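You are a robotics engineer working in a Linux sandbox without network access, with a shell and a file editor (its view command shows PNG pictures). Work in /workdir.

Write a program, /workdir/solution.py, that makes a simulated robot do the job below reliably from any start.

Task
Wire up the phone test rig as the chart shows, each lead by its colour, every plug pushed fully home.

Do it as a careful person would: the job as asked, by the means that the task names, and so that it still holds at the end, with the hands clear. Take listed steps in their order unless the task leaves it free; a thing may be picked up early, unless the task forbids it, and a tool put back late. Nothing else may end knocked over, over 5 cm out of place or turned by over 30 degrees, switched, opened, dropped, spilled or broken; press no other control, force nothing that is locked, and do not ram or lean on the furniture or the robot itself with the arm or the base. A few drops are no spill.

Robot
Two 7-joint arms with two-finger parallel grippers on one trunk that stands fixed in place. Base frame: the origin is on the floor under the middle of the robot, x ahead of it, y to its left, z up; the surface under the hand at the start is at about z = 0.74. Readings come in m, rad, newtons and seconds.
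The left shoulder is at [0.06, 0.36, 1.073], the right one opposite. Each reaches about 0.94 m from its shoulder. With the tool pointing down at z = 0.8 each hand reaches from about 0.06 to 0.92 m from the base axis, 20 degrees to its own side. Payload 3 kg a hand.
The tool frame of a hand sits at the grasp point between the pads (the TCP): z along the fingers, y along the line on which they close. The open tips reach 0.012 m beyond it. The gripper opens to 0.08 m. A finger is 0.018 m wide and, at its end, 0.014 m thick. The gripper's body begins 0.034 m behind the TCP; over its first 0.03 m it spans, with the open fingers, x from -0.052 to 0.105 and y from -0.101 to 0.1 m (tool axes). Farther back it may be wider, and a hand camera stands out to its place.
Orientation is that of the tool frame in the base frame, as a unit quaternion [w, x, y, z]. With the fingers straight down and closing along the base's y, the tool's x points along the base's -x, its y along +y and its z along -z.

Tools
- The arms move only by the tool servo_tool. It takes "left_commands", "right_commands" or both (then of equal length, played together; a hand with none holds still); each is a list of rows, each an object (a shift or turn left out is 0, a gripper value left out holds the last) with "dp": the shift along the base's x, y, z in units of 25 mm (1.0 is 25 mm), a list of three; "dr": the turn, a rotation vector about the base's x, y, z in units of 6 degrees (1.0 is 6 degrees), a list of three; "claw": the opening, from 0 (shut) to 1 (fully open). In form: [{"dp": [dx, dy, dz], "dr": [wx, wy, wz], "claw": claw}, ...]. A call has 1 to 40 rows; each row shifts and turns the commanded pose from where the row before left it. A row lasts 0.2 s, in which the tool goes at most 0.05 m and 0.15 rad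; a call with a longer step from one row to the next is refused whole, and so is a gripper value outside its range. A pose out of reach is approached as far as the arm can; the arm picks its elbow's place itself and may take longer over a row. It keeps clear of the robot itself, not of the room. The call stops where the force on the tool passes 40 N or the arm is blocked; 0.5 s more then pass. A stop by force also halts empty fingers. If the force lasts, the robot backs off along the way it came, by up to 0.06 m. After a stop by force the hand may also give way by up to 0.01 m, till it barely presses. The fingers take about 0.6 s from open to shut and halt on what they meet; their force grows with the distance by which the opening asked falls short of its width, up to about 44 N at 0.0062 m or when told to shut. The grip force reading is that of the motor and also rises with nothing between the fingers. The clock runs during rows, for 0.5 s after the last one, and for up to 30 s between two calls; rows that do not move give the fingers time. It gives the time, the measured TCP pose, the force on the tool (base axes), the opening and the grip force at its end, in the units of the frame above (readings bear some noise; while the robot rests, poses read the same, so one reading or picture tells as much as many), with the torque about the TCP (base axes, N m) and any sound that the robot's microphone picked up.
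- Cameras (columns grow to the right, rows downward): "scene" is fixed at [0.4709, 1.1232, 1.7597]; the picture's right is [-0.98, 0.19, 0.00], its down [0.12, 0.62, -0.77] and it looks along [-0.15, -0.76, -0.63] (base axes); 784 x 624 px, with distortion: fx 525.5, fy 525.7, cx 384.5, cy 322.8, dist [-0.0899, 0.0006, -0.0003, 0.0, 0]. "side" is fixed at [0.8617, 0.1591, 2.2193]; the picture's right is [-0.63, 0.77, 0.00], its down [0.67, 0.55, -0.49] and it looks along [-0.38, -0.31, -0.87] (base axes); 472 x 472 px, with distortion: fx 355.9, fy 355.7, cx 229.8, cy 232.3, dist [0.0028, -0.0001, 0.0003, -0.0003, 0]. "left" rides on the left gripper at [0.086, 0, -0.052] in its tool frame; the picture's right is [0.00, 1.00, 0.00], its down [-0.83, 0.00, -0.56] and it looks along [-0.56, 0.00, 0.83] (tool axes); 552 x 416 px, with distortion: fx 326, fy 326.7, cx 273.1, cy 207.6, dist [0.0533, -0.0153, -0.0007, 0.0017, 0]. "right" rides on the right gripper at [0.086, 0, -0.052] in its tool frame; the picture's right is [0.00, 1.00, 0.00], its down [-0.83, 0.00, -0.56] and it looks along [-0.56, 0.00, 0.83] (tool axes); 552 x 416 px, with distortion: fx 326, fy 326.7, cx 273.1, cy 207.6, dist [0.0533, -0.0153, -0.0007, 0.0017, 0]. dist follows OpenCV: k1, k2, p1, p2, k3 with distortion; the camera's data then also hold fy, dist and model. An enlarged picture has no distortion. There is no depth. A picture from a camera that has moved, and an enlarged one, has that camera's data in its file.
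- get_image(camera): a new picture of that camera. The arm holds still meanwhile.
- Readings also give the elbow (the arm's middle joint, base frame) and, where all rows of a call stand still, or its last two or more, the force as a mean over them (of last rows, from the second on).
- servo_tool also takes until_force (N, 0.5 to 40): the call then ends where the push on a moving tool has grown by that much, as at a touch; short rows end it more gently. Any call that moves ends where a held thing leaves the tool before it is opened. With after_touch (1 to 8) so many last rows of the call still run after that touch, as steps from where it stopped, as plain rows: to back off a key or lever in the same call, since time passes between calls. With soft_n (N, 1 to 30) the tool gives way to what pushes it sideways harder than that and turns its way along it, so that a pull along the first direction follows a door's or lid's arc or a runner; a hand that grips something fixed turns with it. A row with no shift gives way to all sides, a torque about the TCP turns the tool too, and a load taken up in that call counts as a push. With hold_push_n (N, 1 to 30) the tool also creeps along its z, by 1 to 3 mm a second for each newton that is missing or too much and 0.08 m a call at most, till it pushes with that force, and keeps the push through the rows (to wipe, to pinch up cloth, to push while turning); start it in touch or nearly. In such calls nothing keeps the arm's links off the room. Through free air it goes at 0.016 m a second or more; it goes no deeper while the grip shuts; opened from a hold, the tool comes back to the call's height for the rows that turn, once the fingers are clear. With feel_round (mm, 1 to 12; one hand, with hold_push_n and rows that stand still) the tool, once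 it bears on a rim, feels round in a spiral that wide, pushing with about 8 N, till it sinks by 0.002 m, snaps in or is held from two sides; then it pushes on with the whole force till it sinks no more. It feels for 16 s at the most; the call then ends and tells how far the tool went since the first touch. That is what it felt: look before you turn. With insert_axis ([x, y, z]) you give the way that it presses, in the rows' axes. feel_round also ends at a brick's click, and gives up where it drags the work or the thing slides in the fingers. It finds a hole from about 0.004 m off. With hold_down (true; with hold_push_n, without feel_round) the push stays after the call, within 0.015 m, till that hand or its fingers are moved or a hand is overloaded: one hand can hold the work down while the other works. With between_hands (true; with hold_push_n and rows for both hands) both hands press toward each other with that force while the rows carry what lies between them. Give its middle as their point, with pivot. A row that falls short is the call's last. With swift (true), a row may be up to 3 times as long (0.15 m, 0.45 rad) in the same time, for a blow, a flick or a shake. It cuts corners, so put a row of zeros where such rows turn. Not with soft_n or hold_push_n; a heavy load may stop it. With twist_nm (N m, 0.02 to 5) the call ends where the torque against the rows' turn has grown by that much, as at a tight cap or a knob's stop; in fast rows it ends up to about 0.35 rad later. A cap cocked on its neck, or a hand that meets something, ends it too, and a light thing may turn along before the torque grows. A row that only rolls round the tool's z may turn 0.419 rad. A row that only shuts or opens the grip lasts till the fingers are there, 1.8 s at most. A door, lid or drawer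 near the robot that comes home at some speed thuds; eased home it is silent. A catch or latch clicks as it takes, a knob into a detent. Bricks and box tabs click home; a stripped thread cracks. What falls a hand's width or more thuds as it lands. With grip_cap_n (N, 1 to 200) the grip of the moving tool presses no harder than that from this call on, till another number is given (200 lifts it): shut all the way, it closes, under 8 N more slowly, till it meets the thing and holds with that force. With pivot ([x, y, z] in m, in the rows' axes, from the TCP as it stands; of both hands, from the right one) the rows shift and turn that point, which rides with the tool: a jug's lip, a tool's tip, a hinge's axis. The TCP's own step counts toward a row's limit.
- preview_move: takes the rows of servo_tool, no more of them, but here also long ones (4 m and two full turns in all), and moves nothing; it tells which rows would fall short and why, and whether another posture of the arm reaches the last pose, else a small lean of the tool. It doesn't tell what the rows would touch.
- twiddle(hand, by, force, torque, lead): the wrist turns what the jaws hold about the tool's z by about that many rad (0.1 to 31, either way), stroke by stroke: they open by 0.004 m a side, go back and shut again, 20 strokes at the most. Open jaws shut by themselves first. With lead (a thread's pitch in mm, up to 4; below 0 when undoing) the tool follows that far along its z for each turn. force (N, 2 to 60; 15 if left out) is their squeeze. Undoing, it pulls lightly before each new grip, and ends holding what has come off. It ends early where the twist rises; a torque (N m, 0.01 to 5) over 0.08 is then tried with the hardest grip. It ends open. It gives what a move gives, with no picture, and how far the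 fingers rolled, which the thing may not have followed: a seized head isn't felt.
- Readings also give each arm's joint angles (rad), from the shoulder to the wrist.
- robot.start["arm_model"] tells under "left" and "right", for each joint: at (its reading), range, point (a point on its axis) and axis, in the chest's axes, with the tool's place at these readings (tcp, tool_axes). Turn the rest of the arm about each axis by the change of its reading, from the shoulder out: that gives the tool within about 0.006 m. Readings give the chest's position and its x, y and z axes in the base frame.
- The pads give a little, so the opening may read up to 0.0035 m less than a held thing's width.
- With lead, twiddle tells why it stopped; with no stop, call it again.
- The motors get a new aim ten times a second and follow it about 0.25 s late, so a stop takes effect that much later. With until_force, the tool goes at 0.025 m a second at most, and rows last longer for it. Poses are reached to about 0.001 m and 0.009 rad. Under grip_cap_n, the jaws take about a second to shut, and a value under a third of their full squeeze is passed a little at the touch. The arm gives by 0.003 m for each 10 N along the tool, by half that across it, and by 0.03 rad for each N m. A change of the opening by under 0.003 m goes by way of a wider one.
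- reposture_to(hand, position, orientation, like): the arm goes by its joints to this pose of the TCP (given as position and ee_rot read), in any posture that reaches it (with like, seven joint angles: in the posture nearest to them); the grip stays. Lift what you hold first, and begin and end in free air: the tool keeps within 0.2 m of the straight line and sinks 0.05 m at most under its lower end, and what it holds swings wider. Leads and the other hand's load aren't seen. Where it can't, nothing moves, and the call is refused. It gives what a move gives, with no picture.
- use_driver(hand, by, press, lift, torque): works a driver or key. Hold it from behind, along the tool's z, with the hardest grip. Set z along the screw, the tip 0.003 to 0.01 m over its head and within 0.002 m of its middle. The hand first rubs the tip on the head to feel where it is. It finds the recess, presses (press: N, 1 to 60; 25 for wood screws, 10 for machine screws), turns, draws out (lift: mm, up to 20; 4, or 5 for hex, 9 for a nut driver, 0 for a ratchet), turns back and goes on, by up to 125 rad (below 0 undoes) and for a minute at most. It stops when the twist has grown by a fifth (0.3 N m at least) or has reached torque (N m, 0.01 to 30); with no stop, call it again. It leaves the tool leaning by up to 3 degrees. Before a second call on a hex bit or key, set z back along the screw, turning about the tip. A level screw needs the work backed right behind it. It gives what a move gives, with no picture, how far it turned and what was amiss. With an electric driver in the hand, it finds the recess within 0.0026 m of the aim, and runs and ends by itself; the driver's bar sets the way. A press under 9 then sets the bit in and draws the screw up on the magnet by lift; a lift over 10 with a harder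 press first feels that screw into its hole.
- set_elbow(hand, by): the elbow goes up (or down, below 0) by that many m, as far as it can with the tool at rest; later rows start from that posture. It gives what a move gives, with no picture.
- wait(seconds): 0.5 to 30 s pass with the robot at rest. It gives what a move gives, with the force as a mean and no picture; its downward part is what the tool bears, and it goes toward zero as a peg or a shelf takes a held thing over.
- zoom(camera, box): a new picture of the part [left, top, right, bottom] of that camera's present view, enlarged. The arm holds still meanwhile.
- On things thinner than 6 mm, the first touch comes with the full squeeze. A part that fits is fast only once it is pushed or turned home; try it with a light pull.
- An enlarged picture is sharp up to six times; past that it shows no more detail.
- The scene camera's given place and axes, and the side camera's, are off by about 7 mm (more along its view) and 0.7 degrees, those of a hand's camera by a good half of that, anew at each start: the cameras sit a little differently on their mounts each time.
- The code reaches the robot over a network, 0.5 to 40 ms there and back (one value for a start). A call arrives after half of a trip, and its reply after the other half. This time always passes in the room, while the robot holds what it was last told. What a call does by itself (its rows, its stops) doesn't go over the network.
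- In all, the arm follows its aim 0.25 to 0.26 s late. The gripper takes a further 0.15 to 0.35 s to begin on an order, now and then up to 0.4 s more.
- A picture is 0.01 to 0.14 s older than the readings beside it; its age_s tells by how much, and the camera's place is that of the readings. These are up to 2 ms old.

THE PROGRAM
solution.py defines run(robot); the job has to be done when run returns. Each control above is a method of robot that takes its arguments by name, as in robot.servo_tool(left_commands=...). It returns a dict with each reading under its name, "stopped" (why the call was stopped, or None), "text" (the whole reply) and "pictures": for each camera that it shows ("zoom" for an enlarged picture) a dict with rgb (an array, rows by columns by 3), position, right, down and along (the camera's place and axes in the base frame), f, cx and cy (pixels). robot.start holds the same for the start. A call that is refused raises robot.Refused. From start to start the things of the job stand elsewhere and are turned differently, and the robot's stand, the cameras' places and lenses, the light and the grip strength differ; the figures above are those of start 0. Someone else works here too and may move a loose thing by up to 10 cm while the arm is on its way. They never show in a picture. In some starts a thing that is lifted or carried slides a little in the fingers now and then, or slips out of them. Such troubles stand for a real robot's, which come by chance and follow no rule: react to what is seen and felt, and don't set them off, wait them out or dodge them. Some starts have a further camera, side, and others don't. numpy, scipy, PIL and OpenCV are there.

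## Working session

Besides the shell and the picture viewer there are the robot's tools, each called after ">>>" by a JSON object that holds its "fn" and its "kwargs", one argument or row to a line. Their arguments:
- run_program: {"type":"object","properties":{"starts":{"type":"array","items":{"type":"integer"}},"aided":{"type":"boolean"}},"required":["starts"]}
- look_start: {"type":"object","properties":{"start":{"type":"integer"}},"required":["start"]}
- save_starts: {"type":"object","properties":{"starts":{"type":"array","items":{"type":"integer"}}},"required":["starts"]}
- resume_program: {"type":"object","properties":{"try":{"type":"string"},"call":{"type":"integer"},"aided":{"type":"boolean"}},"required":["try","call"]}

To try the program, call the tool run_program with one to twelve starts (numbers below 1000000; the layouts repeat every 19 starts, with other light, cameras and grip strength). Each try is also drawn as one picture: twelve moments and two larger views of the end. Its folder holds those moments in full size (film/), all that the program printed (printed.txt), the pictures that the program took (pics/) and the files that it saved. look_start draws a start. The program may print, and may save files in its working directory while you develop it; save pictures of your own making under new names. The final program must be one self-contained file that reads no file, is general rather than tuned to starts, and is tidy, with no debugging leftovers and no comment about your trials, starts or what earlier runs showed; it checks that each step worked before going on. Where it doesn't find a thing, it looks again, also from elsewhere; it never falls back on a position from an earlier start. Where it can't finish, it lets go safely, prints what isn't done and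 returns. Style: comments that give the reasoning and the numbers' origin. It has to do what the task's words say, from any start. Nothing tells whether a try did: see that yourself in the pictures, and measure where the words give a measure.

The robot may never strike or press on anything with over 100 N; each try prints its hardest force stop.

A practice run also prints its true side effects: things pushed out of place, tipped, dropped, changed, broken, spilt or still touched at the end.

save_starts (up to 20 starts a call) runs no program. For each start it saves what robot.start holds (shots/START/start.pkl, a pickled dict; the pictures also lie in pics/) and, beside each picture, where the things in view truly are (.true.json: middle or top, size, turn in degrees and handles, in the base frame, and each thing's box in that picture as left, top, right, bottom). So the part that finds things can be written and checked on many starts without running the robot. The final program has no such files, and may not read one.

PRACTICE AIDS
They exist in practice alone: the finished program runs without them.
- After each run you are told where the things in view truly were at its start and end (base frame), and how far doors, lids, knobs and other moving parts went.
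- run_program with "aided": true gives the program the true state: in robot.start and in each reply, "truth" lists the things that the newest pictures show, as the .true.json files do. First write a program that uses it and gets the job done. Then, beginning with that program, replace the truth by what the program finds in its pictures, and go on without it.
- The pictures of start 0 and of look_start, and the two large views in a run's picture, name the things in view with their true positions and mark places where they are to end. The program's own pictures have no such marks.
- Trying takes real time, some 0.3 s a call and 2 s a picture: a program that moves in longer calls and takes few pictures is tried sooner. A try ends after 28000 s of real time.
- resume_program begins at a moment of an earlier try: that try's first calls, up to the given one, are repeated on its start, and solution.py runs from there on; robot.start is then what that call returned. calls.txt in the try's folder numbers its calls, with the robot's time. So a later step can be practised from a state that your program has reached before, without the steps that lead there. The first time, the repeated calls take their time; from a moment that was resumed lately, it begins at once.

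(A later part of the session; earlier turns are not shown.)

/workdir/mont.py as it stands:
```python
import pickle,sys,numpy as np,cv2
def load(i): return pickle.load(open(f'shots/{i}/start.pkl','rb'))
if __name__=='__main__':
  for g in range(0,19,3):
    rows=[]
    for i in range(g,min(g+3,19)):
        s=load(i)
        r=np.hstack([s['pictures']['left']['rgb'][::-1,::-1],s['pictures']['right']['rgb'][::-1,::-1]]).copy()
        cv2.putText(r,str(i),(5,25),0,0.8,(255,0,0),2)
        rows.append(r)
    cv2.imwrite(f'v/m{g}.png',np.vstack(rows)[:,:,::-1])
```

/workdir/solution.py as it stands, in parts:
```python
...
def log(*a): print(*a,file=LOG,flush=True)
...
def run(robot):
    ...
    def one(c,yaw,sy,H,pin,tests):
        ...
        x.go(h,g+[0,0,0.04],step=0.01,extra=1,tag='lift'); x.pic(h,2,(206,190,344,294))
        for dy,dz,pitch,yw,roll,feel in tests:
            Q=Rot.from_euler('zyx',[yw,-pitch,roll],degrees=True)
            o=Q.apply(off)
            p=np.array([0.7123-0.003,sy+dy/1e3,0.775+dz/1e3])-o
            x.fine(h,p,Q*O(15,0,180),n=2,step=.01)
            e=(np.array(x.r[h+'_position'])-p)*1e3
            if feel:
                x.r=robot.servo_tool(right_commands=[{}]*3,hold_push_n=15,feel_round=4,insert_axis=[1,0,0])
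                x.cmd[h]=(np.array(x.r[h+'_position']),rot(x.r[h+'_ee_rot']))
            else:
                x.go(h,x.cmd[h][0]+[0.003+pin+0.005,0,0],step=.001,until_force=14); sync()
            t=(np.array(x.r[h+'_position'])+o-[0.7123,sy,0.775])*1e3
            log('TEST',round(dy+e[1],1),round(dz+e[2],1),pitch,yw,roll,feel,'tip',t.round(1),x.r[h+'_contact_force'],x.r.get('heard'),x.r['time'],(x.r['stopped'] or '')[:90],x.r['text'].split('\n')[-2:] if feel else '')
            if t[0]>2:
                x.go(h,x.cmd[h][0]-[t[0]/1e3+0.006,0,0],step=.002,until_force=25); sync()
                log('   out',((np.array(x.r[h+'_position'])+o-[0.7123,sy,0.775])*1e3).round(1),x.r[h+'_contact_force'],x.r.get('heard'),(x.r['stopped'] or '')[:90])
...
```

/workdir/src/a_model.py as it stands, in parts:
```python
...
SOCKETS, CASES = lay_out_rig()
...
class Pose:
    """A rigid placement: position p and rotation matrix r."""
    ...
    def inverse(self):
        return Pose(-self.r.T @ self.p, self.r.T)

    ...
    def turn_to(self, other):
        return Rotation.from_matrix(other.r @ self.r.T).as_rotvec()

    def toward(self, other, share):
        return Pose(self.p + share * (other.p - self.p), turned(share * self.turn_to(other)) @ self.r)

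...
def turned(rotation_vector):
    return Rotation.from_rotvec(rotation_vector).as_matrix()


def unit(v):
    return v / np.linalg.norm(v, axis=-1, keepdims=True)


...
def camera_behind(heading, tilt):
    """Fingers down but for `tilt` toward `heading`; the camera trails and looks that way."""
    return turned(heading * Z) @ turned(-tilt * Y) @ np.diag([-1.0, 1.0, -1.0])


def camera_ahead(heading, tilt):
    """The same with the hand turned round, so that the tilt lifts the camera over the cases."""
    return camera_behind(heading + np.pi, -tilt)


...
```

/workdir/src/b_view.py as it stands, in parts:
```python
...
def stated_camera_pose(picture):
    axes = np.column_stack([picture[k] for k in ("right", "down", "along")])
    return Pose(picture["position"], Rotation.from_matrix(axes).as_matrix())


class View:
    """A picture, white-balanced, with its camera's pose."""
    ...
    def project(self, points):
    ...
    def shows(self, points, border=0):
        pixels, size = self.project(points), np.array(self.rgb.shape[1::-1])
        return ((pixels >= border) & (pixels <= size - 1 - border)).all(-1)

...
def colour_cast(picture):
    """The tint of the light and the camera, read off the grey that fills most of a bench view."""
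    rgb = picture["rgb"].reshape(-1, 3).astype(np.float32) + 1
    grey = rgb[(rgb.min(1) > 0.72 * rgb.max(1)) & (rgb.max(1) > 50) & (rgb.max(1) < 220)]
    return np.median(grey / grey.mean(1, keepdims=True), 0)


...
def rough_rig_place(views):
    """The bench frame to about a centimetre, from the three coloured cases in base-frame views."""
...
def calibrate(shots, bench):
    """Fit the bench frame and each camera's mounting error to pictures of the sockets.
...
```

View /workdir/v/m3.png

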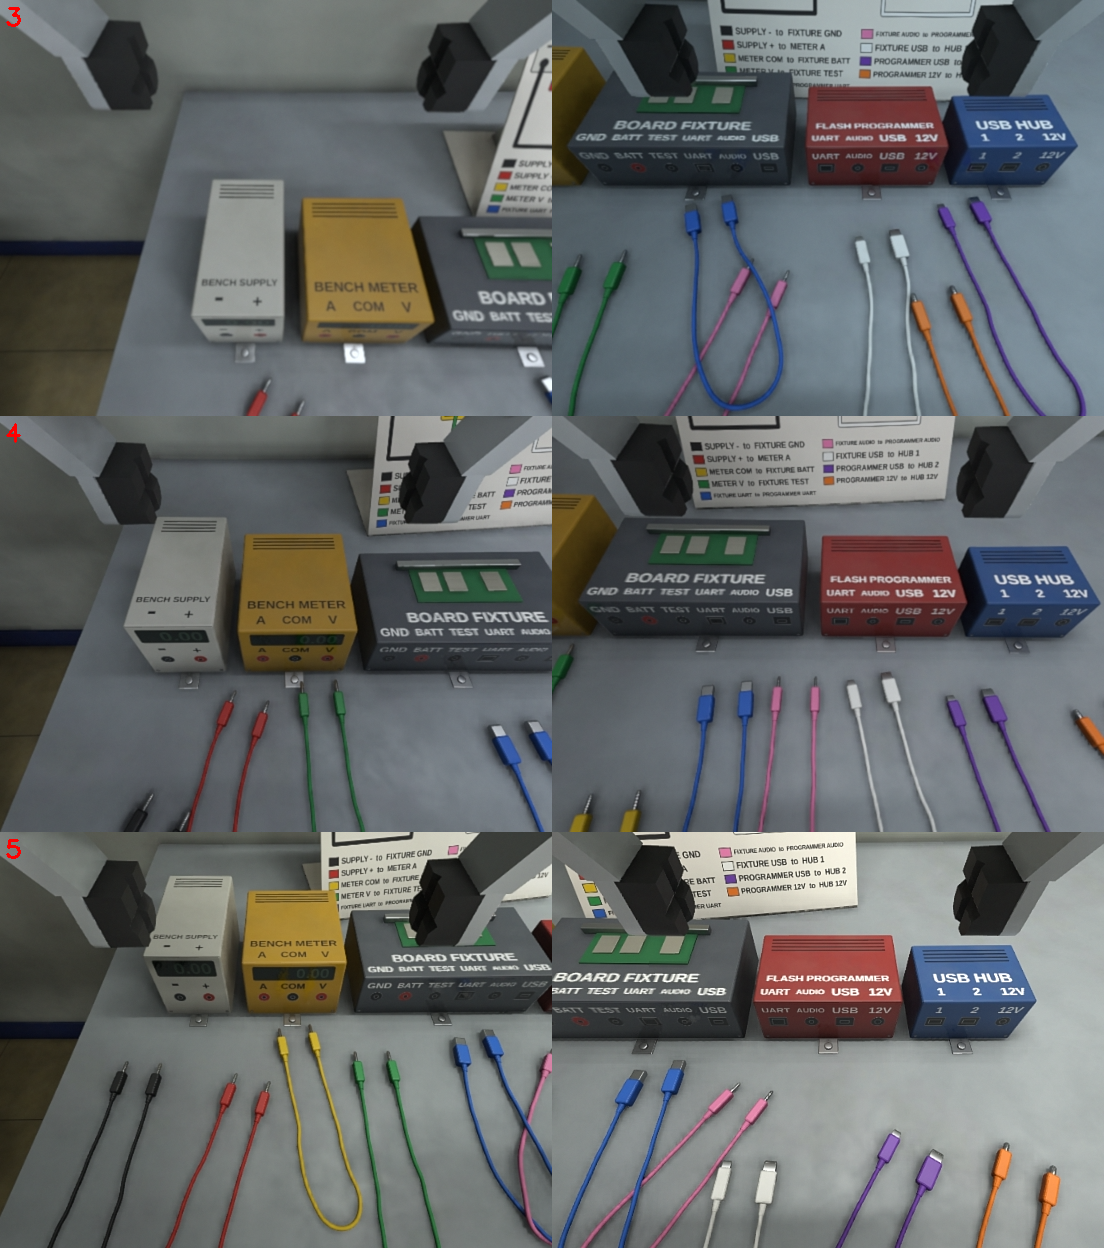

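```bash
cd /workdir; cat runs/003_start0/solution.py | tail -50; cat runs/007_start0/log.txt | cut -c1-260 | head -60
```

```text
import numpy as np, pickle
from scipy.spatial.transform import Rotation as Rot
def run(robot):
    s=robot.start
    def rot(q): return Rot.from_quat([q[1],q[2],q[3],q[0]])
    cmd={h:(np.array(s[h+'_position']),rot(s[h+'_ee_rot'])) for h in('left','right')}
    def rep(hand,r):
        p,R=cmd[hand]
        print(hand,r['time'],'err mm',np.round((np.array(r[hand+'_position'])-p)*1e3,1),np.round((rot(r[hand+'_ee_rot'])*R.inv()).as_rotvec()*1e3),r[hand+'_joint angles'],r[hand+'_contact_force'],r['stopped'])
    def go(hand,p,R,claw=None,extra=0):
        p0,R0=cmd[hand]
        dp=np.array(p)-p0; dr=(R*R0.inv()).as_rotvec()
        n=int(max(1,np.ceil(np.linalg.norm(dp)/0.04),np.ceil(np.linalg.norm(dr)/0.12)))
        row=dict(dp=list(dp/n/0.025),dr=list(np.degrees(dr)/n/6))
        if claw is not None: row['claw']=claw
        r=robot.servo_tool(**{hand+'_commands':[row]*n+[{}]*extra})
        cmd[hand]=(np.array(p),R)
        rep(hand,r)
        r=robot.wait(seconds=0.5); rep(hand,r)
    D=rot([0,0,1,0])
    def O(tilt,yaw=0,roll=0): return Rot.from_euler('z',yaw,degrees=True)*Rot.from_euler('y',-tilt,degrees=True)*D*Rot.from_euler('z',roll,degrees=True)
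    def pic(h,z=True):
        robot.get_image(camera=h)
        if z: robot.zoom(camera=h,box=[138,104,414,312])
    go('right',[0.55,-0.2,0.98],D,claw=0.2)
    go('left',[0.55,0.1,1.03],O(56,-90))
    pic('left')
    go('right',[0.55,-0.2,0.98],O(0,90))
    pic('left')
    robot.zoom(camera='left',box=[230,120,322,190])
    go('left',[0.55,0.3,1.0],D)
    go('right',[0.55,-0.2,0.98],D,claw=1)
    for y in (0.29,0.19,0.07):
        go('left',[0.64,y,0.85],O(25)); pic('left')
    go('left',[0.64,0.13,0.87],O(20,25)); pic('left')
    go('left',[0.64,0.2,0.87],O(20,-25)); pic('left')
    go('left',[0.70,0.2,0.92],O(0,0)); pic('left')
    go('left',[0.55,0.35,1.0],D)
    for y in (0.07,-0.05,-0.2,-0.33):
        go('right',[0.64,y,0.85],O(25)); pic('right')
    go('right',[0.64,-0.25,0.87],O(20,25)); pic('right')
    go('right',[0.64,-0.15,0.87],O(20,-25)); pic('right')
    go('right',[0.70,-0.2,0.92],O(0,0)); pic('right')
    go('right',[0.6,-0.2,0.92],O(0,0,-90))
    go('right',[0.6,-0.2,0.92],O(0,0,-179)); pic('right')
    go('right',[0.64,-0.2,0.85],O(35,0,-179)); pic('right')
    go('right',[0.45,-0.2,0.82],O(35,0,-179)); pic('right',0)
 l 1.6 [0.448, 0.3506, 1.0033] e [-2.   0.6  3.3] [-2. -2. -2.] F [-0.1, 0.1, 0.1] w 0.0798 0.1  
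 r 5.0 [0.5992, -0.2, 0.9505] e [-0.8  0.   0.5] [-0. -0.  6.] F [-0.2, -0.2, -0.2] w 0.08 0.0  
 r 8.1 [0.6001, -0.2001, 0.9209] e [ 0.1 -0.1  0.9] [-4. -4.  3.] F [0.3, -0.1, 0.1] w 0.08 0.0  
===== [0.5787, -0.217]
 r 9.3 [0.5769, -0.2176, 0.8494] e [ 1.2 -0.5 -0.6] [-1. -3.  5.] F [-0.8, -0.1, -0.2] w 0.0261 0.1  
 r 11.0 [0.573, -0.216, 0.7661] e [-2.7  1.1 -0.9] [ 1. -1.  6.] F [-0.3, -0.2, 0.1] w 0.0261 0.2  
  fix r 12.0 [0.5773, -0.218, 0.768] e [-1.1  0.2  0.1] [ 1. -4.  1.] F [0.7, -0.6, 0.3] w 0.0261 0.0  
    -> r 12.0 [0.5773, -0.218, 0.768] e [ 1.6 -0.9  1. ] [ 0. -3. -5.] F [0.7, -0.6, 0.3] w 0.0261 0.0  
down r 13.8 [0.5755, -0.2164, 0.7542] e [-0.2  0.7 -0.8] [ 1. -2.  3.] F [0.2, -0.4, 1.4] w 0.026 0.1  
shut r 15.3 [0.5755, -0.2164, 0.7542] e [-0.2  0.7 -0.8] [ 1. -2.  3.] F [-0.1, 0.0, 0.1] w 0.0115 44.1  
lift r 17.1 [0.5755, -0.2161, 0.7947] e [-0.2  1.  -0.3] [ 1. -2.  3.] F [1.5, -0.5, -0.4] w 0.0115 44.4  
 r 21.1 [0.6865, -0.1032, 0.7861] e [0.9 2.1 0.4] [-3.  3.  4.] F [0.2, 0.7, -0.4] w 0.0115 44.2  
  fix r 22.1 [0.6861, -0.1054, 0.7849] e [ 1.4  2.  -0.4] [2. 4. 0.] F [0.0, -0.4, -0.9] w 0.0115 43.3  
    -> r 22.1 [0.6861, -0.1054, 0.7849] e [ 0.5 -0.1 -0.8] [ 4.  1. -3.] F [0.0, -0.4, -0.9] w 0.0115 43.3  
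  fix r 23.0 [0.6858, -0.1053, 0.786] e [ 1.5  2.  -0.1] [-3. -1. -5.] F [-0.6, -0.7, 0.4] w 0.0115 43.9  
    -> r 23.0 [0.6858, -0.1053, 0.786] e [0.2 0.  0.3] [-5. -5. -5.] F [-0.6, -0.7, 0.4] w 0.0115 43.9  
 r 26.6 [0.6961, -0.1054, 0.7861] e [-2.7  1.9 -0. ] [-2.  6. -0.] F [-10.7, 1.5, 1.1] w 0.0115 44.1  [('heard', 'snap')]
TEST 0.0 0.3 0 0 0 0 tip [ 7.5 -0.1  0.4] [-10.7, 1.5, 1.1] snap 26.6  
 r 28.5 [0.6861, -0.1066, 0.7861] e [ 0.8  0.7 -0. ] [-4. -1. -3.] F [0.9, 0.8, -0.2] w 0.0115 44.1  [('heard', 'pop')]
   out [-2.5 -1.3  0.4] [0.9, 0.8, -0.2] pop 
 r 29.3 [0.6828, -0.105, 0.7847] e [ 0.2  0.3 -1. ] [-4. -1. -3.] F [-0.2, -0.1, -0.1] w 0.0115 43.6  
 r 30.2 [0.686, -0.1044, 0.7866] e [ 0.4  0.9 -0.6] [-4.  3. -3.] F [0.4, -0.3, -0.7] w 0.0115 44.4  
  fix r 31.2 [0.6856, -0.1052, 0.7882] e [0.4 1.  0.4] [-2.  0.  2.] F [-0.1, 0.1, 0.1] w 0.0115 44.1  
    -> r 31.2 [0.6856, -0.1052, 0.7882] e [-0.   0.1  1. ] [ 1. -3.  4.] F [-0.1, 0.1, 0.1] w 0.0115 44.1  
  fix r 32.1 [0.6857, -0.1052, 0.7868] e [0.4 1.1 0. ] [-1. -3. -4.] F [-1.1, -0.3, -0.3] w 0.0115 44.1  
    -> r 32.1 [0.6857, -0.1052, 0.7868] e [ 0.1  0.1 -0.4] [ 1. -3. -6.] F [-1.1, -0.3, -0.3] w 0.0115 44.1  
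 r 35.1 [0.6945, -0.1048, 0.7864] e [-5.3  1.5 -0.4] [-3.  1. -4.] F [4.8, 0.2, -2.2] w 0.0115 44.1 stopped in row 12 (right hand): the force on the tool changed by as much as was asked; the commanded pose now lies on the row's line, as far along as the tool g
TEST 0.1 1.1 0 0 0 0 tip [5.9 0.5 0.7] [4.8, 0.2, -2.2] snap 35.1 stopped in row 12 (right hand): the force on the tool changed by as much as was asked; the 
 r 36.9 [0.6817, -0.1058, 0.7865] e [-0.9 -1.   0.1] [ 2. -0.  2.] F [-1.7, -0.2, 0.6] w 0.0115 44.1  [('heard', 'pop')]
   out [-6.9 -0.5  0.8] [-1.7, -0.2, 0.6] pop 
 r 37.7 [0.6817, -0.1059, 0.7872] e [-0.9 -0.6  0. ] [ 2. -0.  2.] F [-0.6, 0.5, 0.6] w 0.0115 43.5  
 r 38.6 [0.6845, -0.105, 0.7841] e [-1.1  0.3 -0.1] [-1.  1.  4.] F [-0.5, -1.0, -1.4] w 0.0115 43.8  
  fix r 39.6 [0.6862, -0.106, 0.7848] e [-0.5 -0.4  0.5] [-1.  2.  8.] F [-0.4, 1.0, -0.1] w 0.0115 43.8  
    -> r 39.6 [0.6862, -0.106, 0.7848] e [ 0.6 -0.7  0.6] [-1.  1.  4.] F [-0.4, 1.0, -0.1] w 0.0115 43.8  
  fix r 40.5 [0.6856, -0.1051, 0.7834] e [-0.6 -0.2 -0.3] [-0.  1.  2.] F [-0.5, -0.7, 0.0] w 0.0115 44.3  
    -> r 40.5 [0.6856, -0.1051, 0.7834] e [-0.   0.2 -0.8] [ 1. -1. -6.] F [-0.5, -0.7, 0.0] w 0.0115 44.3  
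 r 43.5 [0.6896, -0.1045, 0.7834] e [-11.1   0.4  -0.3] [-5.  9.  5.] F [-0.9, 0.4, 1.0] w 0.0115 43.7 stopped in row 12 (right hand): the force on the tool changed by as much as was asked; the commanded pose now lies on the row's line, as far along as the too
TEST 0.2 -2.3 0 0 0 0 tip [ 1.   0.8 -2.3] [-0.9, 0.4, 1.0] None 43.5 stopped in row 12 (right hand): the force on the tool changed by as much as was asked; the 
 r 44.4 [0.6839, -0.1058, 0.7846] e [ 1.3 -0.5  0.4] [  6. -10.  -1.] F [-0.3, 0.2, 0.0] w 0.0115 43.7  
 r 45.4 [0.6868, -0.1044, 0.786] e [ 1.2 -0.6  0.3] [ 4. -3. -1.] F [-0.8, 0.9, -0.3] w 0.0115 44.3  
  fix r 46.3 [0.6857, -0.1042, 0.7862] e [ 1.3 -1.   0.8] [ 7. -6. -5.] F [0.9, -1.4, -0.6] w 0.0115 44.4  
    -> r 46.3 [0.6857, -0.1042, 0.7862] e [ 0.1 -0.4  0.5] [ 3. -3. -4.] F [0.9, -1.4, -0.6] w 0.0115 44.4  
  fix r 47.3 [0.6859, -0.103, 0.785] e [ 1.5 -0.2  0.1] [10. -9.  1.] F [0.5, 0.1, 0.4] w 0.0115 44.0  
    -> r 47.3 [0.6859, -0.103, 0.785] e [ 0.3  0.8 -0.7] [ 3. -3.  6.] F [0.5, 0.1, 0.4] w 0.0115 44.0  
 r 50.0 [0.6895, -0.1037, 0.7851] e [-9.4 -0.9  0.2] [ 9. -5.  5.] F [-4.1, 0.1, 0.9] w 0.0115 44.2 stopped in row 11 (right hand): the force on the tool changed by as much as was asked; the commanded pose now lies on the row's line, as far along as the tool g
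TEST 2.3 -0.7 0 0 0 0 tip [ 0.9  1.6 -0.6] [-4.1, 0.1, 0.9] None 50.0 stopped in row 11 (right hand): the force on the tool changed by as much as was asked; the 
 r 50.9 [0.6841, -0.1053, 0.786] e [ 1.5 -1.5  0.3] [ -3.  -8. -10.] F [-0.7, -1.0, 0.6] w 0.0115 43.6  
 r 51.9 [0.687, -0.1058, 0.788] e [ 1.4 -0.5 -0.2] [ 1. -7. -8.] F [-0.7, -0.1, -1.2] w 0.0115 44.6  
  fix r 52.8 [0.6851, -0.1054, 0.7887] e [ 0.9 -0.6  0.3] [-5. -4. -9.] F [-0.6, -0.7, -0.7] w 0.0115 43.4  
    -> r 52.8 [0.6851, -0.1054, 0.7887] e [-0.5 -0.1  0.5] [-6.  3. -1.] F [-0.6, -0.7, -0.7] w 0.0115 43.4  
  fix r 53.8 [0.6861, -0.1055, 0.7878] e [ 1.3 -0.8 -0.1] [-1. -3. -8.] F [0.1, -1.0, 0.2] w 0.0115 43.6  
    -> r 53.8 [0.6861, -0.1055, 0.7878] e [ 0.5 -0.2 -0.4] [4. 1. 1.] F [0.1, -1.0, 0.2] w 0.0115 43.6  
 r 57.6 [0.6964, -0.1051, 0.7869] e [-2.9 -0.4 -1. ] [ -5.   5. -11.] F [-1.6, -0.2, -0.7] w 0.0115 44.6 stopped in row 15 (right hand): the force on the tool changed by as much as was asked; the commanded pose now lies on the row's line, as far along as the t
TEST -0.2 2.1 0 0 0 0 tip [7.8 0.2 1.2] [-1.6, -0.2, -0.7] snap 57.6 stopped in row 15 (right hand): the force on the tool changed by as much as was asked; the 
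 r 59.5 [0.6828, -0.1039, 0.7881] e [0.2 1.2 1.2] [  6. -10.   1.] F [-0.7, -0.2, -0.9] w 0.0115 43.8  [('heard', 'pop')]
   out [-5.8  1.4  2.4] [-0.7, -0.2, -0.9] pop 
 r 60.3 [0.6823, -0.1044, 0.789] e [-0.3  0.9  0.8] [  6. -10.   1.] F [-0.4, 0.3, 0.5] w 0.0115 44.1  
 r 61.2 [0.6845, -0.103, 0.7871] e [-1.1 -0.2  1.4] [ 5. -9.  7.] F [-1.1, -0.5, 0.9] w 0.0115 44.0  
  fix r 62.2 [0.6868, -0.1033, 0.7859] e [ 0.1 -0.7  1.6] [  3. -10.   4.] F [0.2, -0.2, -0.4] w 0.0115 44.6  
    -> r 62.2 [0.6868, -0.1033, 0.7859] e [ 1.2 -0.5  0.2] [-2. -1. -2.] F [0.2, -0.2, -0.4] w 0.0115 44.6  
```

```bash
cd /workdir; cat start0/pics/000_left.json; echo; cat > cov.py <<'EOF'
exec(open('src/a_model.py').read()+open('src/b_view.py').read())
import json
d=json.load(open('start0/pics/000_left.json'))
tool=Pose([0.5684, 0.2173, 1.0741],np.diag([-1.,1,-1]))
M=tool.inverse()@stated_camera_pose(d); print(M.p,M.r)
R=np.radians
def look(target,dist,az,el,ahead=False,off=0):
    along=np.array([np.cos(R(el))*np.cos(R(az)),np.cos(R(el))*np.sin(R(az)),-np.sin(R(el))])
    r=camera_ahead(R(az),R(90-el+34+off)) if ahead else camera_behind(R(az),R(90-el-34+off))
    cam=np.array(target)-dist*along
    return Pose(cam-r@M.p,r)
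pic=dict(d,rgb=np.zeros((416,552,3)))
def analyse(views,name):
    rows=[]
    def f(v,T,P):
        fr=Pose(v[:3],turned(v[3]*Z)); V=View(pic,fr.inverse()@T@M@Pose(v[4:7],turned(v[7:])))
        return (V.project(P)/326*np.linalg.norm(P-V.pose.p,axis=1)[:,None]).ravel()
    J=[];B=[]
    for T in views:
        V=View(pic,T@M); P=np.array([s.place for s in SOCKETS if V.shows(s.place,20) and unit(s.place-V.pose.p)[0]>.45])
        if not len(P): print('empty');continue
        j=np.array([(f(e*1e-6,T,P)-f(e*0,T,P))/1e-6 for e in np.eye(10)]).T
        # per-view common bias 0.2mm + 0.15 independent
        n=len(P); C=np.eye(2*n)*.00015**2+np.kron(np.ones((n,n)),np.eye(2))*.0002**2
        J.append(j.T@np.linalg.solve(C,j)); B.append(n)
    H=sum(J)+np.diag(1/np.array([1,1,.005,.1]+[.004]*3+[.007]*3)**2); C=np.linalg.inv(H)
    out=[]
    for T,P in ((look([-.1,-.2,0],.15,0,90,True,-19),[-.1,-.2,0]),(look([-.1,-.2,0.1],.3,90,15),[-.1,-.2,.1])):
        P=np.array([P]); g=np.array([(f(np.r_[0,0,0,0,e[4:]]*1e-6,T,P)-f(e*0,T,P))/1e-6 for e in np.eye(10)]).T
        out+=list(np.sqrt(np.diag(g@C@g.T)))
    print(name,B,(np.sqrt(np.diag(C))*1e3).round(1),(np.array(out)*1e3).round(2))
t=[0,-.2,.035]
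base=[look(t,.2,0,31),look(t,.22,35,35),look(t,.22,-35,35)]
analyse(base,'3')
analyse(base+[look(t,.36,0,35)],'+far')
analyse(base+[look(t,.36,0,35),look(t,.17,0,55,off=-10)],'+far+steep')
analyse(base+[look(t,.36,0,35),look(t,.23,0,45,True,-20)],'+far+ahead')
analyse(base+[look(t,.36,0,35),look(t,.17,0,55,off=-10),look(t,.23,0,45,True,-20)],'+far+steep+ahead')
b2=[look(t,.22,45,35),look(t,.22,-45,35),look(t,.36,0,35),look(t,.17,0,55,off=-10)]
analyse(b2,'b2')
analyse(b2+[look(t,.23,0,45,True,-20)],'b2+ahead')
analyse(b2+[look(t,.23,0,45,True,-20),look(t,.33,0,45,True,-20)],'b2+2ahead')
for T in b2+[look(t,.23,0,45,True,-20)]: print(T.p.round(3),T.r[:,2].round(2))
EOF
python3 cov.py
```

```text
{"position": [0.4825, 0.2171, 1.1267], "right": [-0.0012, 1.0, 0.0], "down": [0.8273, 0.001, 0.5617], "along": [0.5617, 0.0006, -0.8273], "f": 326.0, "cx": 273.1, "cy": 207.6, "fy": 326.7, "dist": [0.0533, -0.0153, -0.0007, 0.0017, 0], "model": "radial", "age_s": 0.112}
[ 0.0859 -0.0002 -0.0526] [[ 1.18219896e-03 -8.27327477e-01 -5.61718655e-01]
 [ 9.99999301e-01  9.96413037e-04  6.37041775e-04]
 [ 3.26616271e-05 -5.61719016e-01  8.27328077e-01]]
3 [6, 6, 6] [1.1 0.2 2.1 5.2 1.  1.8 1.2 1.3 4.4 2.9] [1.51 0.99 1.16 1.02]
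+far [6, 6, 6, 11] [0.3 0.2 2.1 1.2 0.3 1.8 1.2 0.9 0.9 0.8] [1.43 0.96 1.03 0.97]
+far+steep [6, 6, 6, 11, 5] [0.3 0.2 0.3 1.  0.3 0.3 0.3 0.9 0.7 0.7] [0.34 0.23 0.3  0.25]
+far+ahead [6, 6, 6, 11, 7] [0.2 0.1 0.2 0.6 0.1 0.3 0.3 0.9 0.5 0.5] [0.27 0.14 0.25 0.12]
+far+steep+ahead [6, 6, 6, 11, 5, 7] [0.2 0.1 0.2 0.6 0.1 0.2 0.2 0.8 0.4 0.5] [0.21 0.14 0.21 0.12]
b2 [6, 4, 11, 5] [0.3 0.2 0.4 1.1 0.3 0.3 0.3 0.9 0.8 0.8] [0.34 0.22 0.28 0.26]
b2+ahead [6, 4, 11, 5, 7] [0.2 0.1 0.2 0.6 0.1 0.2 0.2 0.8 0.5 0.5] [0.2  0.13 0.19 0.12]
b2+2ahead [6, 4, 11, 5, 7, 10] [0.1 0.1 0.2 0.5 0.1 0.2 0.2 0.7 0.3 0.4] [0.19 0.13 0.18 0.1 ]
[-0.058 -0.257  0.143] [ 0.25  0.25 -0.93]
[-0.057 -0.142  0.143] [ 0.25 -0.25 -0.93]
[-0.196 -0.2    0.223] [ 0.36  0.   -0.93]
[-0.021 -0.2    0.109] [-0.16  0.   -0.99]
[-0.162 -0.2    0.097] [ 0.86 -0.   -0.52]
```

```bash
cd /workdir; python3 -c "
from mont import load
s=load(0); print([k for k in s]); import pprint; pprint.pprint(s['arm_model'],width=200,compact=True)
for i in range(19):
    s=load(i); print(i,s['left_position'],s['right_position'],s['left_ee_rot'],s['chest position'] if 'chest position' in s else '',s['left_joint angles'][6],s['right_joint angles'][6])
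"; head -c 1500 runs/004_start0/calls.txt; grep -n -i "preview\|joint" runs/00[2-6]_start0/printed.txt runs/00[4-6]_start0/log.txt | cut -c1-420 | head -30; tail -12 runs/003_start0/printed.txt | cut -c1-250
```

```text
['stopped', 'text', 'time', 'left_position', 'left_ee_rot', 'left_contact_force', 'left_torque', 'left_width', 'left_grip_force', 'left_joint angles', 'left_elbow', 'right_position', 'right_ee_rot', 'right_contact_force', 'right_torque', 'right_width', 'right_grip_force', 'right_joint angles', 'right_elbow', 'chest position', 'chest axes', 'pictures', 'arm_model']
{'left': {'at': [0.17977, -0.05882, 0.0918, 2.13035, 0.00611, 1.06989, 0.26826],
          'axis': [[0.0, 0.0, -1.0], [0.1788, 0.9839, 0.0], [0.0578, -0.0105, -0.9983], [0.2681, 0.9634, 0.0054], [-0.8457, 0.2326, 0.4804], [0.2652, 0.9642, 0.0], [0.0001, -0.0001, 1.0]],
          'point': [[0.06, 0.36, 0.0], [0.06, 0.36, 0.0], [0.0417, 0.3633, 0.3155], [0.1211, 0.3412, 0.3203], [0.4839, 0.2409, 0.2082], [0.4839, 0.2409, 0.2082], [0.5687, 0.2176, 0.1012]],
          'range': [[-2.86234, 2.86234], [-1.72788, 1.72788], [-2.86234, 2.86234], [0.10472, 3.03687], [-2.86234, 2.86234], [-0.57596, 3.12414], [-3.64774, 2.07694]],
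          'slides': [False, False, False, False, False, False, False],
          'tcp': [0.5687, 0.2176, 0.0012],
          'tool_axes': [[-1.0, 0.0002, 0.0001], [0.0002, 1.0, 0.0001], [-0.0001, 0.0001, -1.0]]},
 'right': {'at': [0.15429, -0.14853, 0.09111, 2.12756, 0.01466, 1.16187, 0.23876],
           'axis': [[0.0, 0.0, 1.0], [-0.1537, 0.9881, 0.0], [-0.1462, -0.0227, 0.989], [-0.242, 0.9702, -0.0135], [0.8916, 0.2168, -0.3976], [-0.2363, 0.9717, 0.0], [0.0, 0.0, -1.0]],
           'point': [[0.06, -0.36, 0.0], [0.06, -0.36, 0.0], [0.0138, -0.3672, 0.3125], [0.0929, -0.3473, 0.3247], [0.4669, -0.2551, 0.2477], [0.4669, -0.2551, 0.2477], [0.5524, -0.2343, 0.1407]],
           'range': [[-2.86234, 2.86234], [-1.72788, 1.72788], [-2.86234, 2.86234], [0.10472, 3.03687], [-2.86234, 2.86234], [-0.57596, 3.12414], [-3.64774, 2.07694]],
           'slides': [False, False, False, False, False, False, False],
           'tcp': [0.5524, -0.2343, 0.0407],
           'tool_axes': [[-1.0, 0.0001, 0.0], [0.0001, 1.0, 0.0], [0.0, 0.0, -1.0]]}}
0 [0.5684, 0.2173, 1.0741] [0.5525, -0.2344, 1.1136] [0.0, 0.0, 1.0, 0.0] [-0.0, 0.0, 1.0729] 0.269 0.239
1 [0.591, 0.2864, 1.043] [0.6062, -0.1652, 1.0358] [0.0, 0.0, 1.0, 0.0] [0.0002, 0.0, 1.073] 0.138 0.354
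2 [0.6089, 0.2336, 1.0296] [0.4705, -0.2854, 1.0982] [0.0, 0.0, 1.0, 0.0] [-0.0, 0.0, 1.073] 0.232 0.148
3 [0.6555, 0.2329, 1.1111] [0.4889, -0.2283, 1.0235] [0.0, 0.0, 1.0, 0.0] [-0.0001, 0.0001, 1.073] 0.22 0.269
4 [0.5222, 0.1139, 1.0605] [0.4788, -0.2604, 1.0406] [0.0, 0.0, 1.0, 0.0] [0.0001, 0.0001, 1.0731] 0.485 0.201
5 [0.4544, 0.2599, 1.0473] [0.5203, -0.1818, 1.0237] [0.0, 0.0, 1.0, 0.0] [-0.0001, 0.0001, 1.0732] 0.195 0.36
6 [0.6278, 0.2415, 1.0489] [0.6413, -0.2006, 1.052] [0.0, 0.0, 1.0, 0.0] [-0.0001, -0.0001, 1.0731] 0.213 0.279
7 [0.6063, 0.3204, 1.0894] [0.5391, -0.1625, 1.0485] [0.0, 0.0, 1.0, 0.0] [-0.0001, 0.0, 1.0732] 0.072 0.387
8 [0.465, 0.2616, 1.1006] [0.4814, -0.2093, 1.1189] [0.0, 0.0, 1.0, 0.0] [-0.0001, -0.0, 1.0732] 0.187 0.298
9 [0.5904, 0.2626, 1.09] [0.5888, -0.2083, 1.078] [0.0, 0.0, 1.0, 0.0] [-0.0001, -0.0001, 1.0729] 0.18 0.279
10 [0.648, 0.1456, 1.0759] [0.4276, -0.2934, 1.1124] [0.0, 0.0, 1.0, 0.0] [0.0001, -0.0001, 1.0729] 0.361 0.138
11 [0.593, 0.2069, 1.0963] [0.5112, -0.2773, 1.0666] [0.0, 0.0, 1.0, 0.0] [0.0, 0.0, 1.0729] 0.279 0.164
12 [0.5891, 0.2485, 1.0637] [0.6616, -0.2257, 1.0645] [0.0, 0.0, 1.0, 0.0] [-0.0, 0.0001, 1.0731] 0.206 0.232
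13 [0.4978, 0.1995, 1.0819] [0.5468, -0.2115, 1.1161] [0.0, 0.0, 1.0, 0.0] [0.0, -0.0002, 1.0732] 0.319 0.284
14 [0.6045, 0.3492, 1.095] [0.5495, -0.0968, 1.0392] [0.0, 0.0, 1.0, 0.0] [-0.0, 0.0001, 1.0731] 0.019 0.476
15 [0.5677, 0.2257, 1.1052] [0.5462, -0.2378, 1.0697] [0.0, 0.0, 1.0, 0.0] [0.0001, 0.0, 1.0729] 0.251 0.236
16 [0.5714, 0.2898, 1.0828] [0.6139, -0.1558, 1.0503] [0.0, 0.0, 1.0, 0.0] [-0.0, 0.0002, 1.0731] 0.131 0.365
17 [0.4791, 0.0759, 1.0537] [0.5112, -0.3199, 1.0745] [0.0, 0.0, 1.0, 0.0] [-0.0002, 0.0001, 1.0729] 0.588 0.068
18 [0.6754, 0.1509, 1.0314] [0.5579, -0.3841, 1.0935] [0.0, 0.0, 1.0, 0.0] [0.0, 0.0001, 1.0728] 0.354 -0.049
1 3.4 s servo_tool
2 6.6 s servo_tool
3 8.5 s servo_tool
4 9.5 s servo_tool
5 10.4 s servo_tool
6 11.4 s servo_tool
7 11.4 s get_image
8 11.5 s zoom
9 12.8 s servo_tool
10 13.8 s servo_tool
11 14.8 s servo_tool
12 15.7 s servo_tool
13 15.7 s get_image
14 15.8 s zoom
15 17.0 s servo_tool
16 17.9 s servo_tool
17 18.9 s servo_tool
18 19.8 s servo_tool
19 19.9 s get_image
20 19.9 s zoom
21 21.5 s servo_tool
22 22.4 s servo_tool
23 23.4 s servo_tool
24 24.3 s servo_tool
25 24.4 s get_image
26 24.4 s zoom
27 25.8 s servo_tool
28 26.7 s servo_tool
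29 27.7 s servo_tool
30 28.6 s servo_tool
31 28.7 s get_image
32 28.7 s zoom
33 31.1 s servo_tool
34 34.5 s servo_tool
35 37.6 s servo_tool
36 39.9 s servo_tool
37 40.9 s servo_tool
38 41.8 s servo_tool
39 42.8 s servo_tool
40 42.8 s get_image
41 42.9 s zoom
42 44.1 s servo_tool
43 45.1 s servo_tool
44 46.0 s servo_tool
45 47.0 s servo_tool
46 48.3 s servo_tool
47 49.5 s servo_tool
48 50.4 s servo_tool
49 51.4 s servo_tool
50 52.9 s servo_tool
51 53.9 s servo_tool
52 54.8 s servo_tool
53 55.8 s servo_tool
54 58.1 s servo_tool
55 59.1 s servo_tool
56 60.0 s servo_tool
57 61.0 s servo_tool
58 63.4 s servo_tool
59 66.8 s servo_tool
60 70.1 s servo_tool
61 73.5 s servo_tool
62 74.8 s servo_tool
63 75.8 s servo_tool
64 76.7 s servo_tool
65 77.7 s servo_tool
66 77.7 s get_image
67 77.8 s zoom
68 79.1 s servo_tool
69 80.1 s servo_tool
70 81.0 s servo_tool
71 82.0 s servo_tool
72 82.0 s get_image
73 82.1 s zoom
74 83.5 s servo_tool
75 84.4 s servoruns/002_start0/printed.txt:9:left_joint angles: [0.18, -0.059, 0.093, 2.131, 0.005, 1.07, 0.269]
runs/002_start0/printed.txt:17:right_joint angles: [0.229, 0.147, 0.117, 2.344, -0.616, 0.288, 0.902]
runs/002_start0/printed.txt:19:right joints allow a turn about the tool's z of: [1.222, -4.712]
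runs/002_start0/printed.txt:21:chest axes: [[1.0, 0.0, 0.0002], [0.0, 1.0, 0.0001], [-0.0002, -0.0001, 1.0]] ['stopped', 'text', 'time', 'left_position', 'left_ee_rot', 'left_contact_force', 'left_torque', 'left_width', 'left_grip_force', 'left_joint angles', 'left_elbow', 'right_position', 'right_ee_rot', 'right_contact_force', 'right_torque', 'right_width', 'right_grip_force', 'right_joint angles', 'right_elbow', "
runs/002_start0/printed.txt:31:left_joint angles: [0.18, -0.059, 0.093, 2.131, 0.005, 1.07, 0.269]
runs/002_start0/printed.txt:39:right_joint angles: [0.087, 0.674, 0.255, 1.885, -0.258, 0.614, 0.504]
runs/002_start0/printed.txt:41:right joints allow a turn about the tool's z of: [2.269, -4.538]
runs/002_start0/printed.txt:43:chest axes: [[1.0, 0.0001, 0.0002], [-0.0001, 1.0, 0.0001], [-0.0002, -0.0001, 1.0]] ['stopped', 'text', 'time', 'left_position', 'left_ee_rot', 'left_contact_force', 'left_torque', 'left_width', 'left_grip_force', 'left_joint angles', 'left_elbow', 'right_position', 'right_ee_rot', 'right_contact_force', 'right_torque', 'right_width', 'right_grip_force', 'right_joint angles', 'right_el
runs/002_start0/printed.txt:51:left_joint angles: [0.18, -0.058, 0.093, 2.129, 0.007, 1.07, 0.269]
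runs/002_start0/printed.txt:59:right_joint angles: [-0.005, -0.099, 0.19, 2.424, -0.269, 0.305, 0.421]
runs/002_start0/printed.txt:61:right joints allow a turn about the tool's z of: [1.745, -4.189]
runs/002_start0/printed.txt:63:chest axes: [[1.0, -0.0001, -0.0002], [0.0001, 1.0, 0.0], [0.0002, 0.0, 1.0]] ['stopped', 'text', 'time', 'left_position', 'left_ee_rot', 'left_contact_force', 'left_torque', 'left_width', 'left_grip_force', 'left_joint angles', 'left_elbow', 'right_position', 'right_ee_rot', 'right_contact_force', 'right_torque', 'right_width', 'right_grip_force', 'right_joint angles', 'right_elbow', "
runs/002_start0/printed.txt:71:left_joint angles: [0.202, 0.625, 0.066, 1.925, -0.068, 0.595, 0.311]
runs/002_start0/printed.txt:79:right_joint angles: [-0.007, -0.099, 0.192, 2.424, -0.272, 0.307, 0.424]
runs/002_start0/printed.txt:81:left joints allow a turn about the tool's z of: [4.538, -2.443]
runs/002_start0/printed.txt:83:chest axes: [[1.0, 0.0, 0.0001], [0.0, 1.0, 0.0001], [-0.0001, -0.0001, 1.0]] ['stopped', 'text', 'time', 'left_position', 'left_ee_rot', 'left_contact_force', 'left_torque', 'left_width', 'left_grip_force', 'left_joint angles', 'left_elbow', 'right_position', 'right_ee_rot', 'right_contact_force', 'right_torque', 'right_width', 'right_grip_force', 'right_joint angles', 'right_elbow', "
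runs/005_start0/log.txt:65:left_joint angles: [0.054, 0.682, 0.117, 1.953, -0.466, 0.279, -2.571]
runs/005_start0/log.txt:74:right_joint angles: [0.154, -0.148, 0.091, 2.128, 0.014, 1.162, 0.239]
runs/005_start0/log.txt:76:left joints allow a turn about the tool's z of: [1.396, -5.76]
right 55.0 err mm [ 0.1 -0.5  1.2] [ 2. -2. -5.] [0.269, 0.428, 0.084, 2.101, -0.682, 0.45, 1.379] [0.9, 0.8, 0.7] None
right 56.1 err mm [ 0.  -0.1  1.4] [ 1. -1. -2.] [0.269, 0.428, 0.086, 2.103, -0.682, 0.447, 1.375] [-0.3, -0.3, -0.5] None
right 57.9 err mm [-0.4 -0.7  1.2] [0. 2. 2.] [-0.094, 0.532, 0.382, 1.761, -0.244, 0.895, 0.393] [0.4, -0.3, 0.5] None
right 59.0 err mm [-0.6 -0.3  0.9] [2. 2. 0.] [-0.094, 0.532, 0.382, 1.763, -0.244, 0.894, 0.394] [0.3, 0.6, 0.5] None
right 62.4 err mm [0.2 0.2 0. ] [-3.  0.  1.] [-0.419, 0.333, 0.721, 2.152, -0.321, 0.763, -1.063] [-0.5, -0.6, -0.3] None
right 63.5 err mm [0.2 0.4 0.2] [-1.  1. -1.] [-0.419, 0.333, 0.721, 2.152, -0.319, 0.763, -1.059] [-1.2, 0.3, 0.2] None
right 66.6 err mm [0.1 0.6 1.6] [ 2. -4.  3.] [-0.677, 0.445, 0.995, 2.142, -0.52, 0.813, -2.484] [-0.6, 0.1, 0.8] None
right 67.7 err mm [0.2 0.5 1.6] [ 2. -4. -3.] [-0.677, 0.445, 0.995, 2.142, -0.518, 0.813, -2.482] [0.5, 0.6, 0.0] None
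right 69.6 err mm [ 0.3  1.6 -0.4] [ 2. -0.  3.] [-0.216, 0.508, 0.405, 2.117, -1.859, 0.246, -1.255] [-0.1, 0.2, -1.1] None
right 70.7 err mm [ 0.5  1.4 -0.1] [-0.  2.  3.] [-0.216, 0.508, 0.405, 2.117, -1.854, 0.246, -1.26] [0.6, 0.5, 0.8] None
right 72.3 err mm [0.8 3.  0.7] [ 0. -5.  1.] [-0.246, 0.239, 0.572, 2.602, -2.314, 0.387, -0.588] [0.6, 0.5, 0.4] None
right 73.4 err mm [0.9 3.4 0.6] [-0.  2.  3.] [-0.246, 0.241, 0.571, 2.599, -2.307, 0.384, -0.597] [-0.7, 0.6, 0.3] None
```

```bash
cd /workdir; cat > src/c_arms.py <<'EOF'
# ---------------------------------------------------------------------------------------------
# The arms and their cameras
# ---------------------------------------------------------------------------------------------

HANDS = ("left", "right")
SIDE = {"left": 1, "right": -1}
OTHER = {"left": "right", "right": "left"}
CAMERA_PLACE = np.array([0.086, 0.0, -0.052])   # in the tool frame, from the data sheet
CAMERA_LEAN = np.radians(34)                    # of its line of sight toward the fingers
FULL_OPENING = 0.08


def camera_at(place, rotation):
    """The tool pose that puts the hand's camera at `place`."""
    return Pose(place - rotation @ CAMERA_PLACE, rotation)


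def looking_at(target, distance, heading, dip, lift=0.0):
    """A camera-behind pose that sees `target` from `dip` above it, `lift` off the picture's middle."""
    sight = turned(heading * Z) @ turned(dip * Y) @ X
    return camera_at(target - distance * sight,
                     camera_behind(heading, np.pi / 2 - dip - CAMERA_LEAN - lift))


class Arms:
    """Moves both hands and takes their pictures, all in the bench frame."""

    def __init__(self, robot):
        self.robot, self.reading = robot, robot.start
        self.frame = Pose()
        self.mount_errors = {hand: Pose() for hand in HANDS}
        self.casts = {hand: np.ones(3) for hand in HANDS}
        # Rows are relative to the pose last commanded, so that is kept (in the base frame).
        self.aims = {hand: self.pose(hand) for hand in HANDS}
        self.sounds = []

    def pose(self, hand):
        w, x, y, z = self.reading[hand + "_ee_rot"]
        rotation = Rotation.from_quat([x, y, z, w]).as_matrix()
        return self.frame.inverse() @ Pose(self.reading[hand + "_position"], rotation)

    def width(self, hand):
        return self.reading[hand + "_width"]

    def force(self, hand):
        return np.array(self.reading[hand + "_contact_force"]) @ self.frame.r

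    def servo(self, rows, **options):
        """Play rows for one or both hands. Returns why the robot stopped early, or None."""
        count = max(map(len, rows.values()))
        for first in range(0, count, 40):
            self.reading = self.robot.servo_tool(
                **{hand + "_commands": (own + [{}] * count)[:count][first:first + 40]
                   for hand, own in rows.items()}, **options)
            self.sounds += str(self.reading.get("heard") or "").replace(",", " ").split()
            self.calls += 1  #DBG
            for hand in rows: log('   .', self.calls, self.reading['time'], hand[0], self.pose(hand).p, 'e', ((self.frame @ self.pose(hand)).p - self.aims[hand].p).round(4) * 1e3, 'F', self.force(hand).round(1), 'w', self.width(hand), 'q', np.round(self.reading[hand + '_joint angles'], 1), self.reading.get('heard') or '', (self.reading['stopped'] or '')[:150])  #DBG
            if self.reading["stopped"] or "hold_push_n" in options:
                self.aims.update({hand: self.frame @ self.pose(hand) for hand in rows})
                return self.reading["stopped"]
        return None
    calls = 0  #DBG

    def rows(self, hand, path, pace):
        """Rows through the poses of `path`, at most `pace` m each, and the last pose (base frame)."""
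        # About half of the servo's error outlasts a move; that half is made up for in the next.
        start, rows = self.aims[hand].toward(self.frame @ self.pose(hand), 0.5), []
        for end in (self.frame @ pose for pose in path):
            shift, turn = end.p - start.p, start.turn_to(end)
            count = 2 + max(1, int(np.ceil(max(np.linalg.norm(shift) / pace, np.linalg.norm(turn) / 0.14))))
            middles = np.arange(count) + 0.5
            speeds = np.minimum(2, np.minimum(middles, count - middles))     # ease in and out
            rows += [{"dp": list(share * shift / 0.025), "dr": list(share * np.degrees(turn) / 6)}
                     for share in speeds / speeds.sum()]
            start = end
        return rows, start

    def move(self, paths, pace=0.045, openings=None, **options):
        """Take each named hand through its list of poses; `openings` are set on the way."""
        rows = {}
        for hand, path in paths.items():
            rows[hand], self.aims[hand] = self.rows(hand, path, pace)
        for hand, opening in (openings or {}).items():
            rows[hand][0]["claw"] = opening / FULL_OPENING
        return self.servo(rows, **options)

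    def settle(self, hand, pose, tolerance=0.0008):
        for _ in range(3):
            if np.linalg.norm(self.pose(hand).p - pose.p) < tolerance:
                break
            self.move({hand: [pose]})

    def set_fingers(self, hand, opening):
        # The gripper begins up to 0.75 s late and needs up to 0.6 s.
        self.servo({hand: [{"claw": opening / FULL_OPENING}, {}, {}]})

    def picture(self, hand, box=None):
        self.calls += 1  #DBG
        if box is None:
            return self.robot.get_image(camera=hand)["pictures"][hand]
        return self.robot.zoom(camera=hand, box=box)["pictures"]["zoom"]

    def camera_pose(self, hand, picture):
        return self.frame.inverse() @ stated_camera_pose(picture) @ self.mount_errors[hand]

    def look(self, hand, target=None, zoom=1):
        """A view from the hand's camera: the whole picture, or the part round `target` enlarged."""
        box = None
        if target is not None:
            whole = View(self.robot.start["pictures"][hand], self.pose(hand) @ self.mounts[hand])
            size = np.array(whole.rgb.shape[1::-1])
            corner = np.clip(whole.project(target) - size / zoom / 2, 0, size - size / zoom)
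            box = [int(v) for v in (*corner, *(corner + size / zoom))]
        picture = self.picture(hand, box)
        view = View(picture, self.camera_pose(hand, picture), self.casts[hand])
        view.name = '%03d_%s' % (self.calls, hand if box is None else 'zoom')  #DBG
        log('VIEW', view.name, hand, np.r_[view.pose.p, Rotation.from_matrix(view.pose.r).as_rotvec(), self.casts[hand]].round(6).tolist(), np.r_[self.pose(OTHER[hand]).p, Rotation.from_matrix(self.pose(OTHER[hand]).r).as_rotvec(), self.pose(hand).p, Rotation.from_matrix(self.pose(hand).r).as_rotvec()].round(6).tolist())  #DBG
        return view

    def find_rig(self):
        """Find the instruments, then calibrate both cameras on their sockets."""
        pictures = self.robot.start["pictures"]
        stated = {hand: self.pose(hand).inverse() @ stated_camera_pose(pictures[hand]) for hand in HANDS}
        self.frame = rough_rig_place([View(pictures[hand], stated_camera_pose(pictures[hand]),
                                           colour_cast(pictures[hand])) for hand in HANDS])
        # Far, near, steep and slanting views keep the twelve mounting errors apart.
        shots = {hand: [] for hand in HANDS}
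        for distance, *angles in ((0.36, 0, 35, 0), (0.22, 35, 37, 0), (0.20, 0, 55, 10),
                                  (0.21, 0, 33, 0), (0.22, -35, 37, 0)):
            self.move({hand: [looking_at([0, y, SOCKET_Z], distance, *np.radians(angles))]
                       for hand, y in zip(HANDS, (-0.13, -0.62))})
            for hand in HANDS:
                shots[hand].append(self.picture(hand))
        self.frame, self.mount_errors, miss = calibrate(shots, self.frame)
        log('FRAME', self.frame.p, self.frame.heading, miss * 1e3)  #DBG
        self.mounts = {hand: stated[hand] @ self.mount_errors[hand] for hand in HANDS}
        self.casts = {hand: np.median([colour_cast(p) for p in shots[hand]], 0) for hand in HANDS}


EOF
cat > build.py <<'EOF'
import sys,glob
# build.py [final] [extra files...]
args=sys.argv[1:]; final=args[:1]==['final']
if final: args=args[1:]
files=sorted(glob.glob('src/[a-z]_*.py'))+args
text=''
for f in files:
    text+=open(f).read().rstrip('\n')+'\n\n\n'
text=text.rstrip('\n')+'\n'
if final: text=''.join(l for l in text.splitlines(True) if '#DBG' not in l)
open('solution.py','w').write(text); compile(text,'solution.py','exec'); print(len(text.splitlines()),'lines')
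EOF
cat > x_collect.py <<'EOF'
def run(robot):
    a = Arms(robot); a.find_rig(); R = np.radians
    ys = dict(left=-0.13, right=-0.62)
    a.move({h: [Pose([-0.13, ys[h], 0.2], camera_behind(0, 0)), Pose([-0.13, ys[h], 0.2], camera_behind(-SIDE[h] * np.pi / 2, 0)),
                camera_at([-0.05, y, 0.26], camera_ahead(0, R(15)))] for h, y in zip(HANDS, (0.0, -0.5))})
    for h in HANDS: a.look(h)
    a.move({h: [camera_at([-0.05, y, 0.26], camera_ahead(0, R(15)))] for h, y in zip(HANDS, (-0.25, -0.75))})
    for h in HANDS: a.look(h)
    a.move({h: [camera_at([-0.12, y, 0.17], camera_ahead(0, R(15)))] for h, y in zip(HANDS, (0.0, -0.58))})
    for h, y in zip(HANDS, (0.0, -0.58)): a.look(h, [-0.12, y, 0], 1.6)
EOF
python3 build.py x_collect.py
```

```text
473 lines
```

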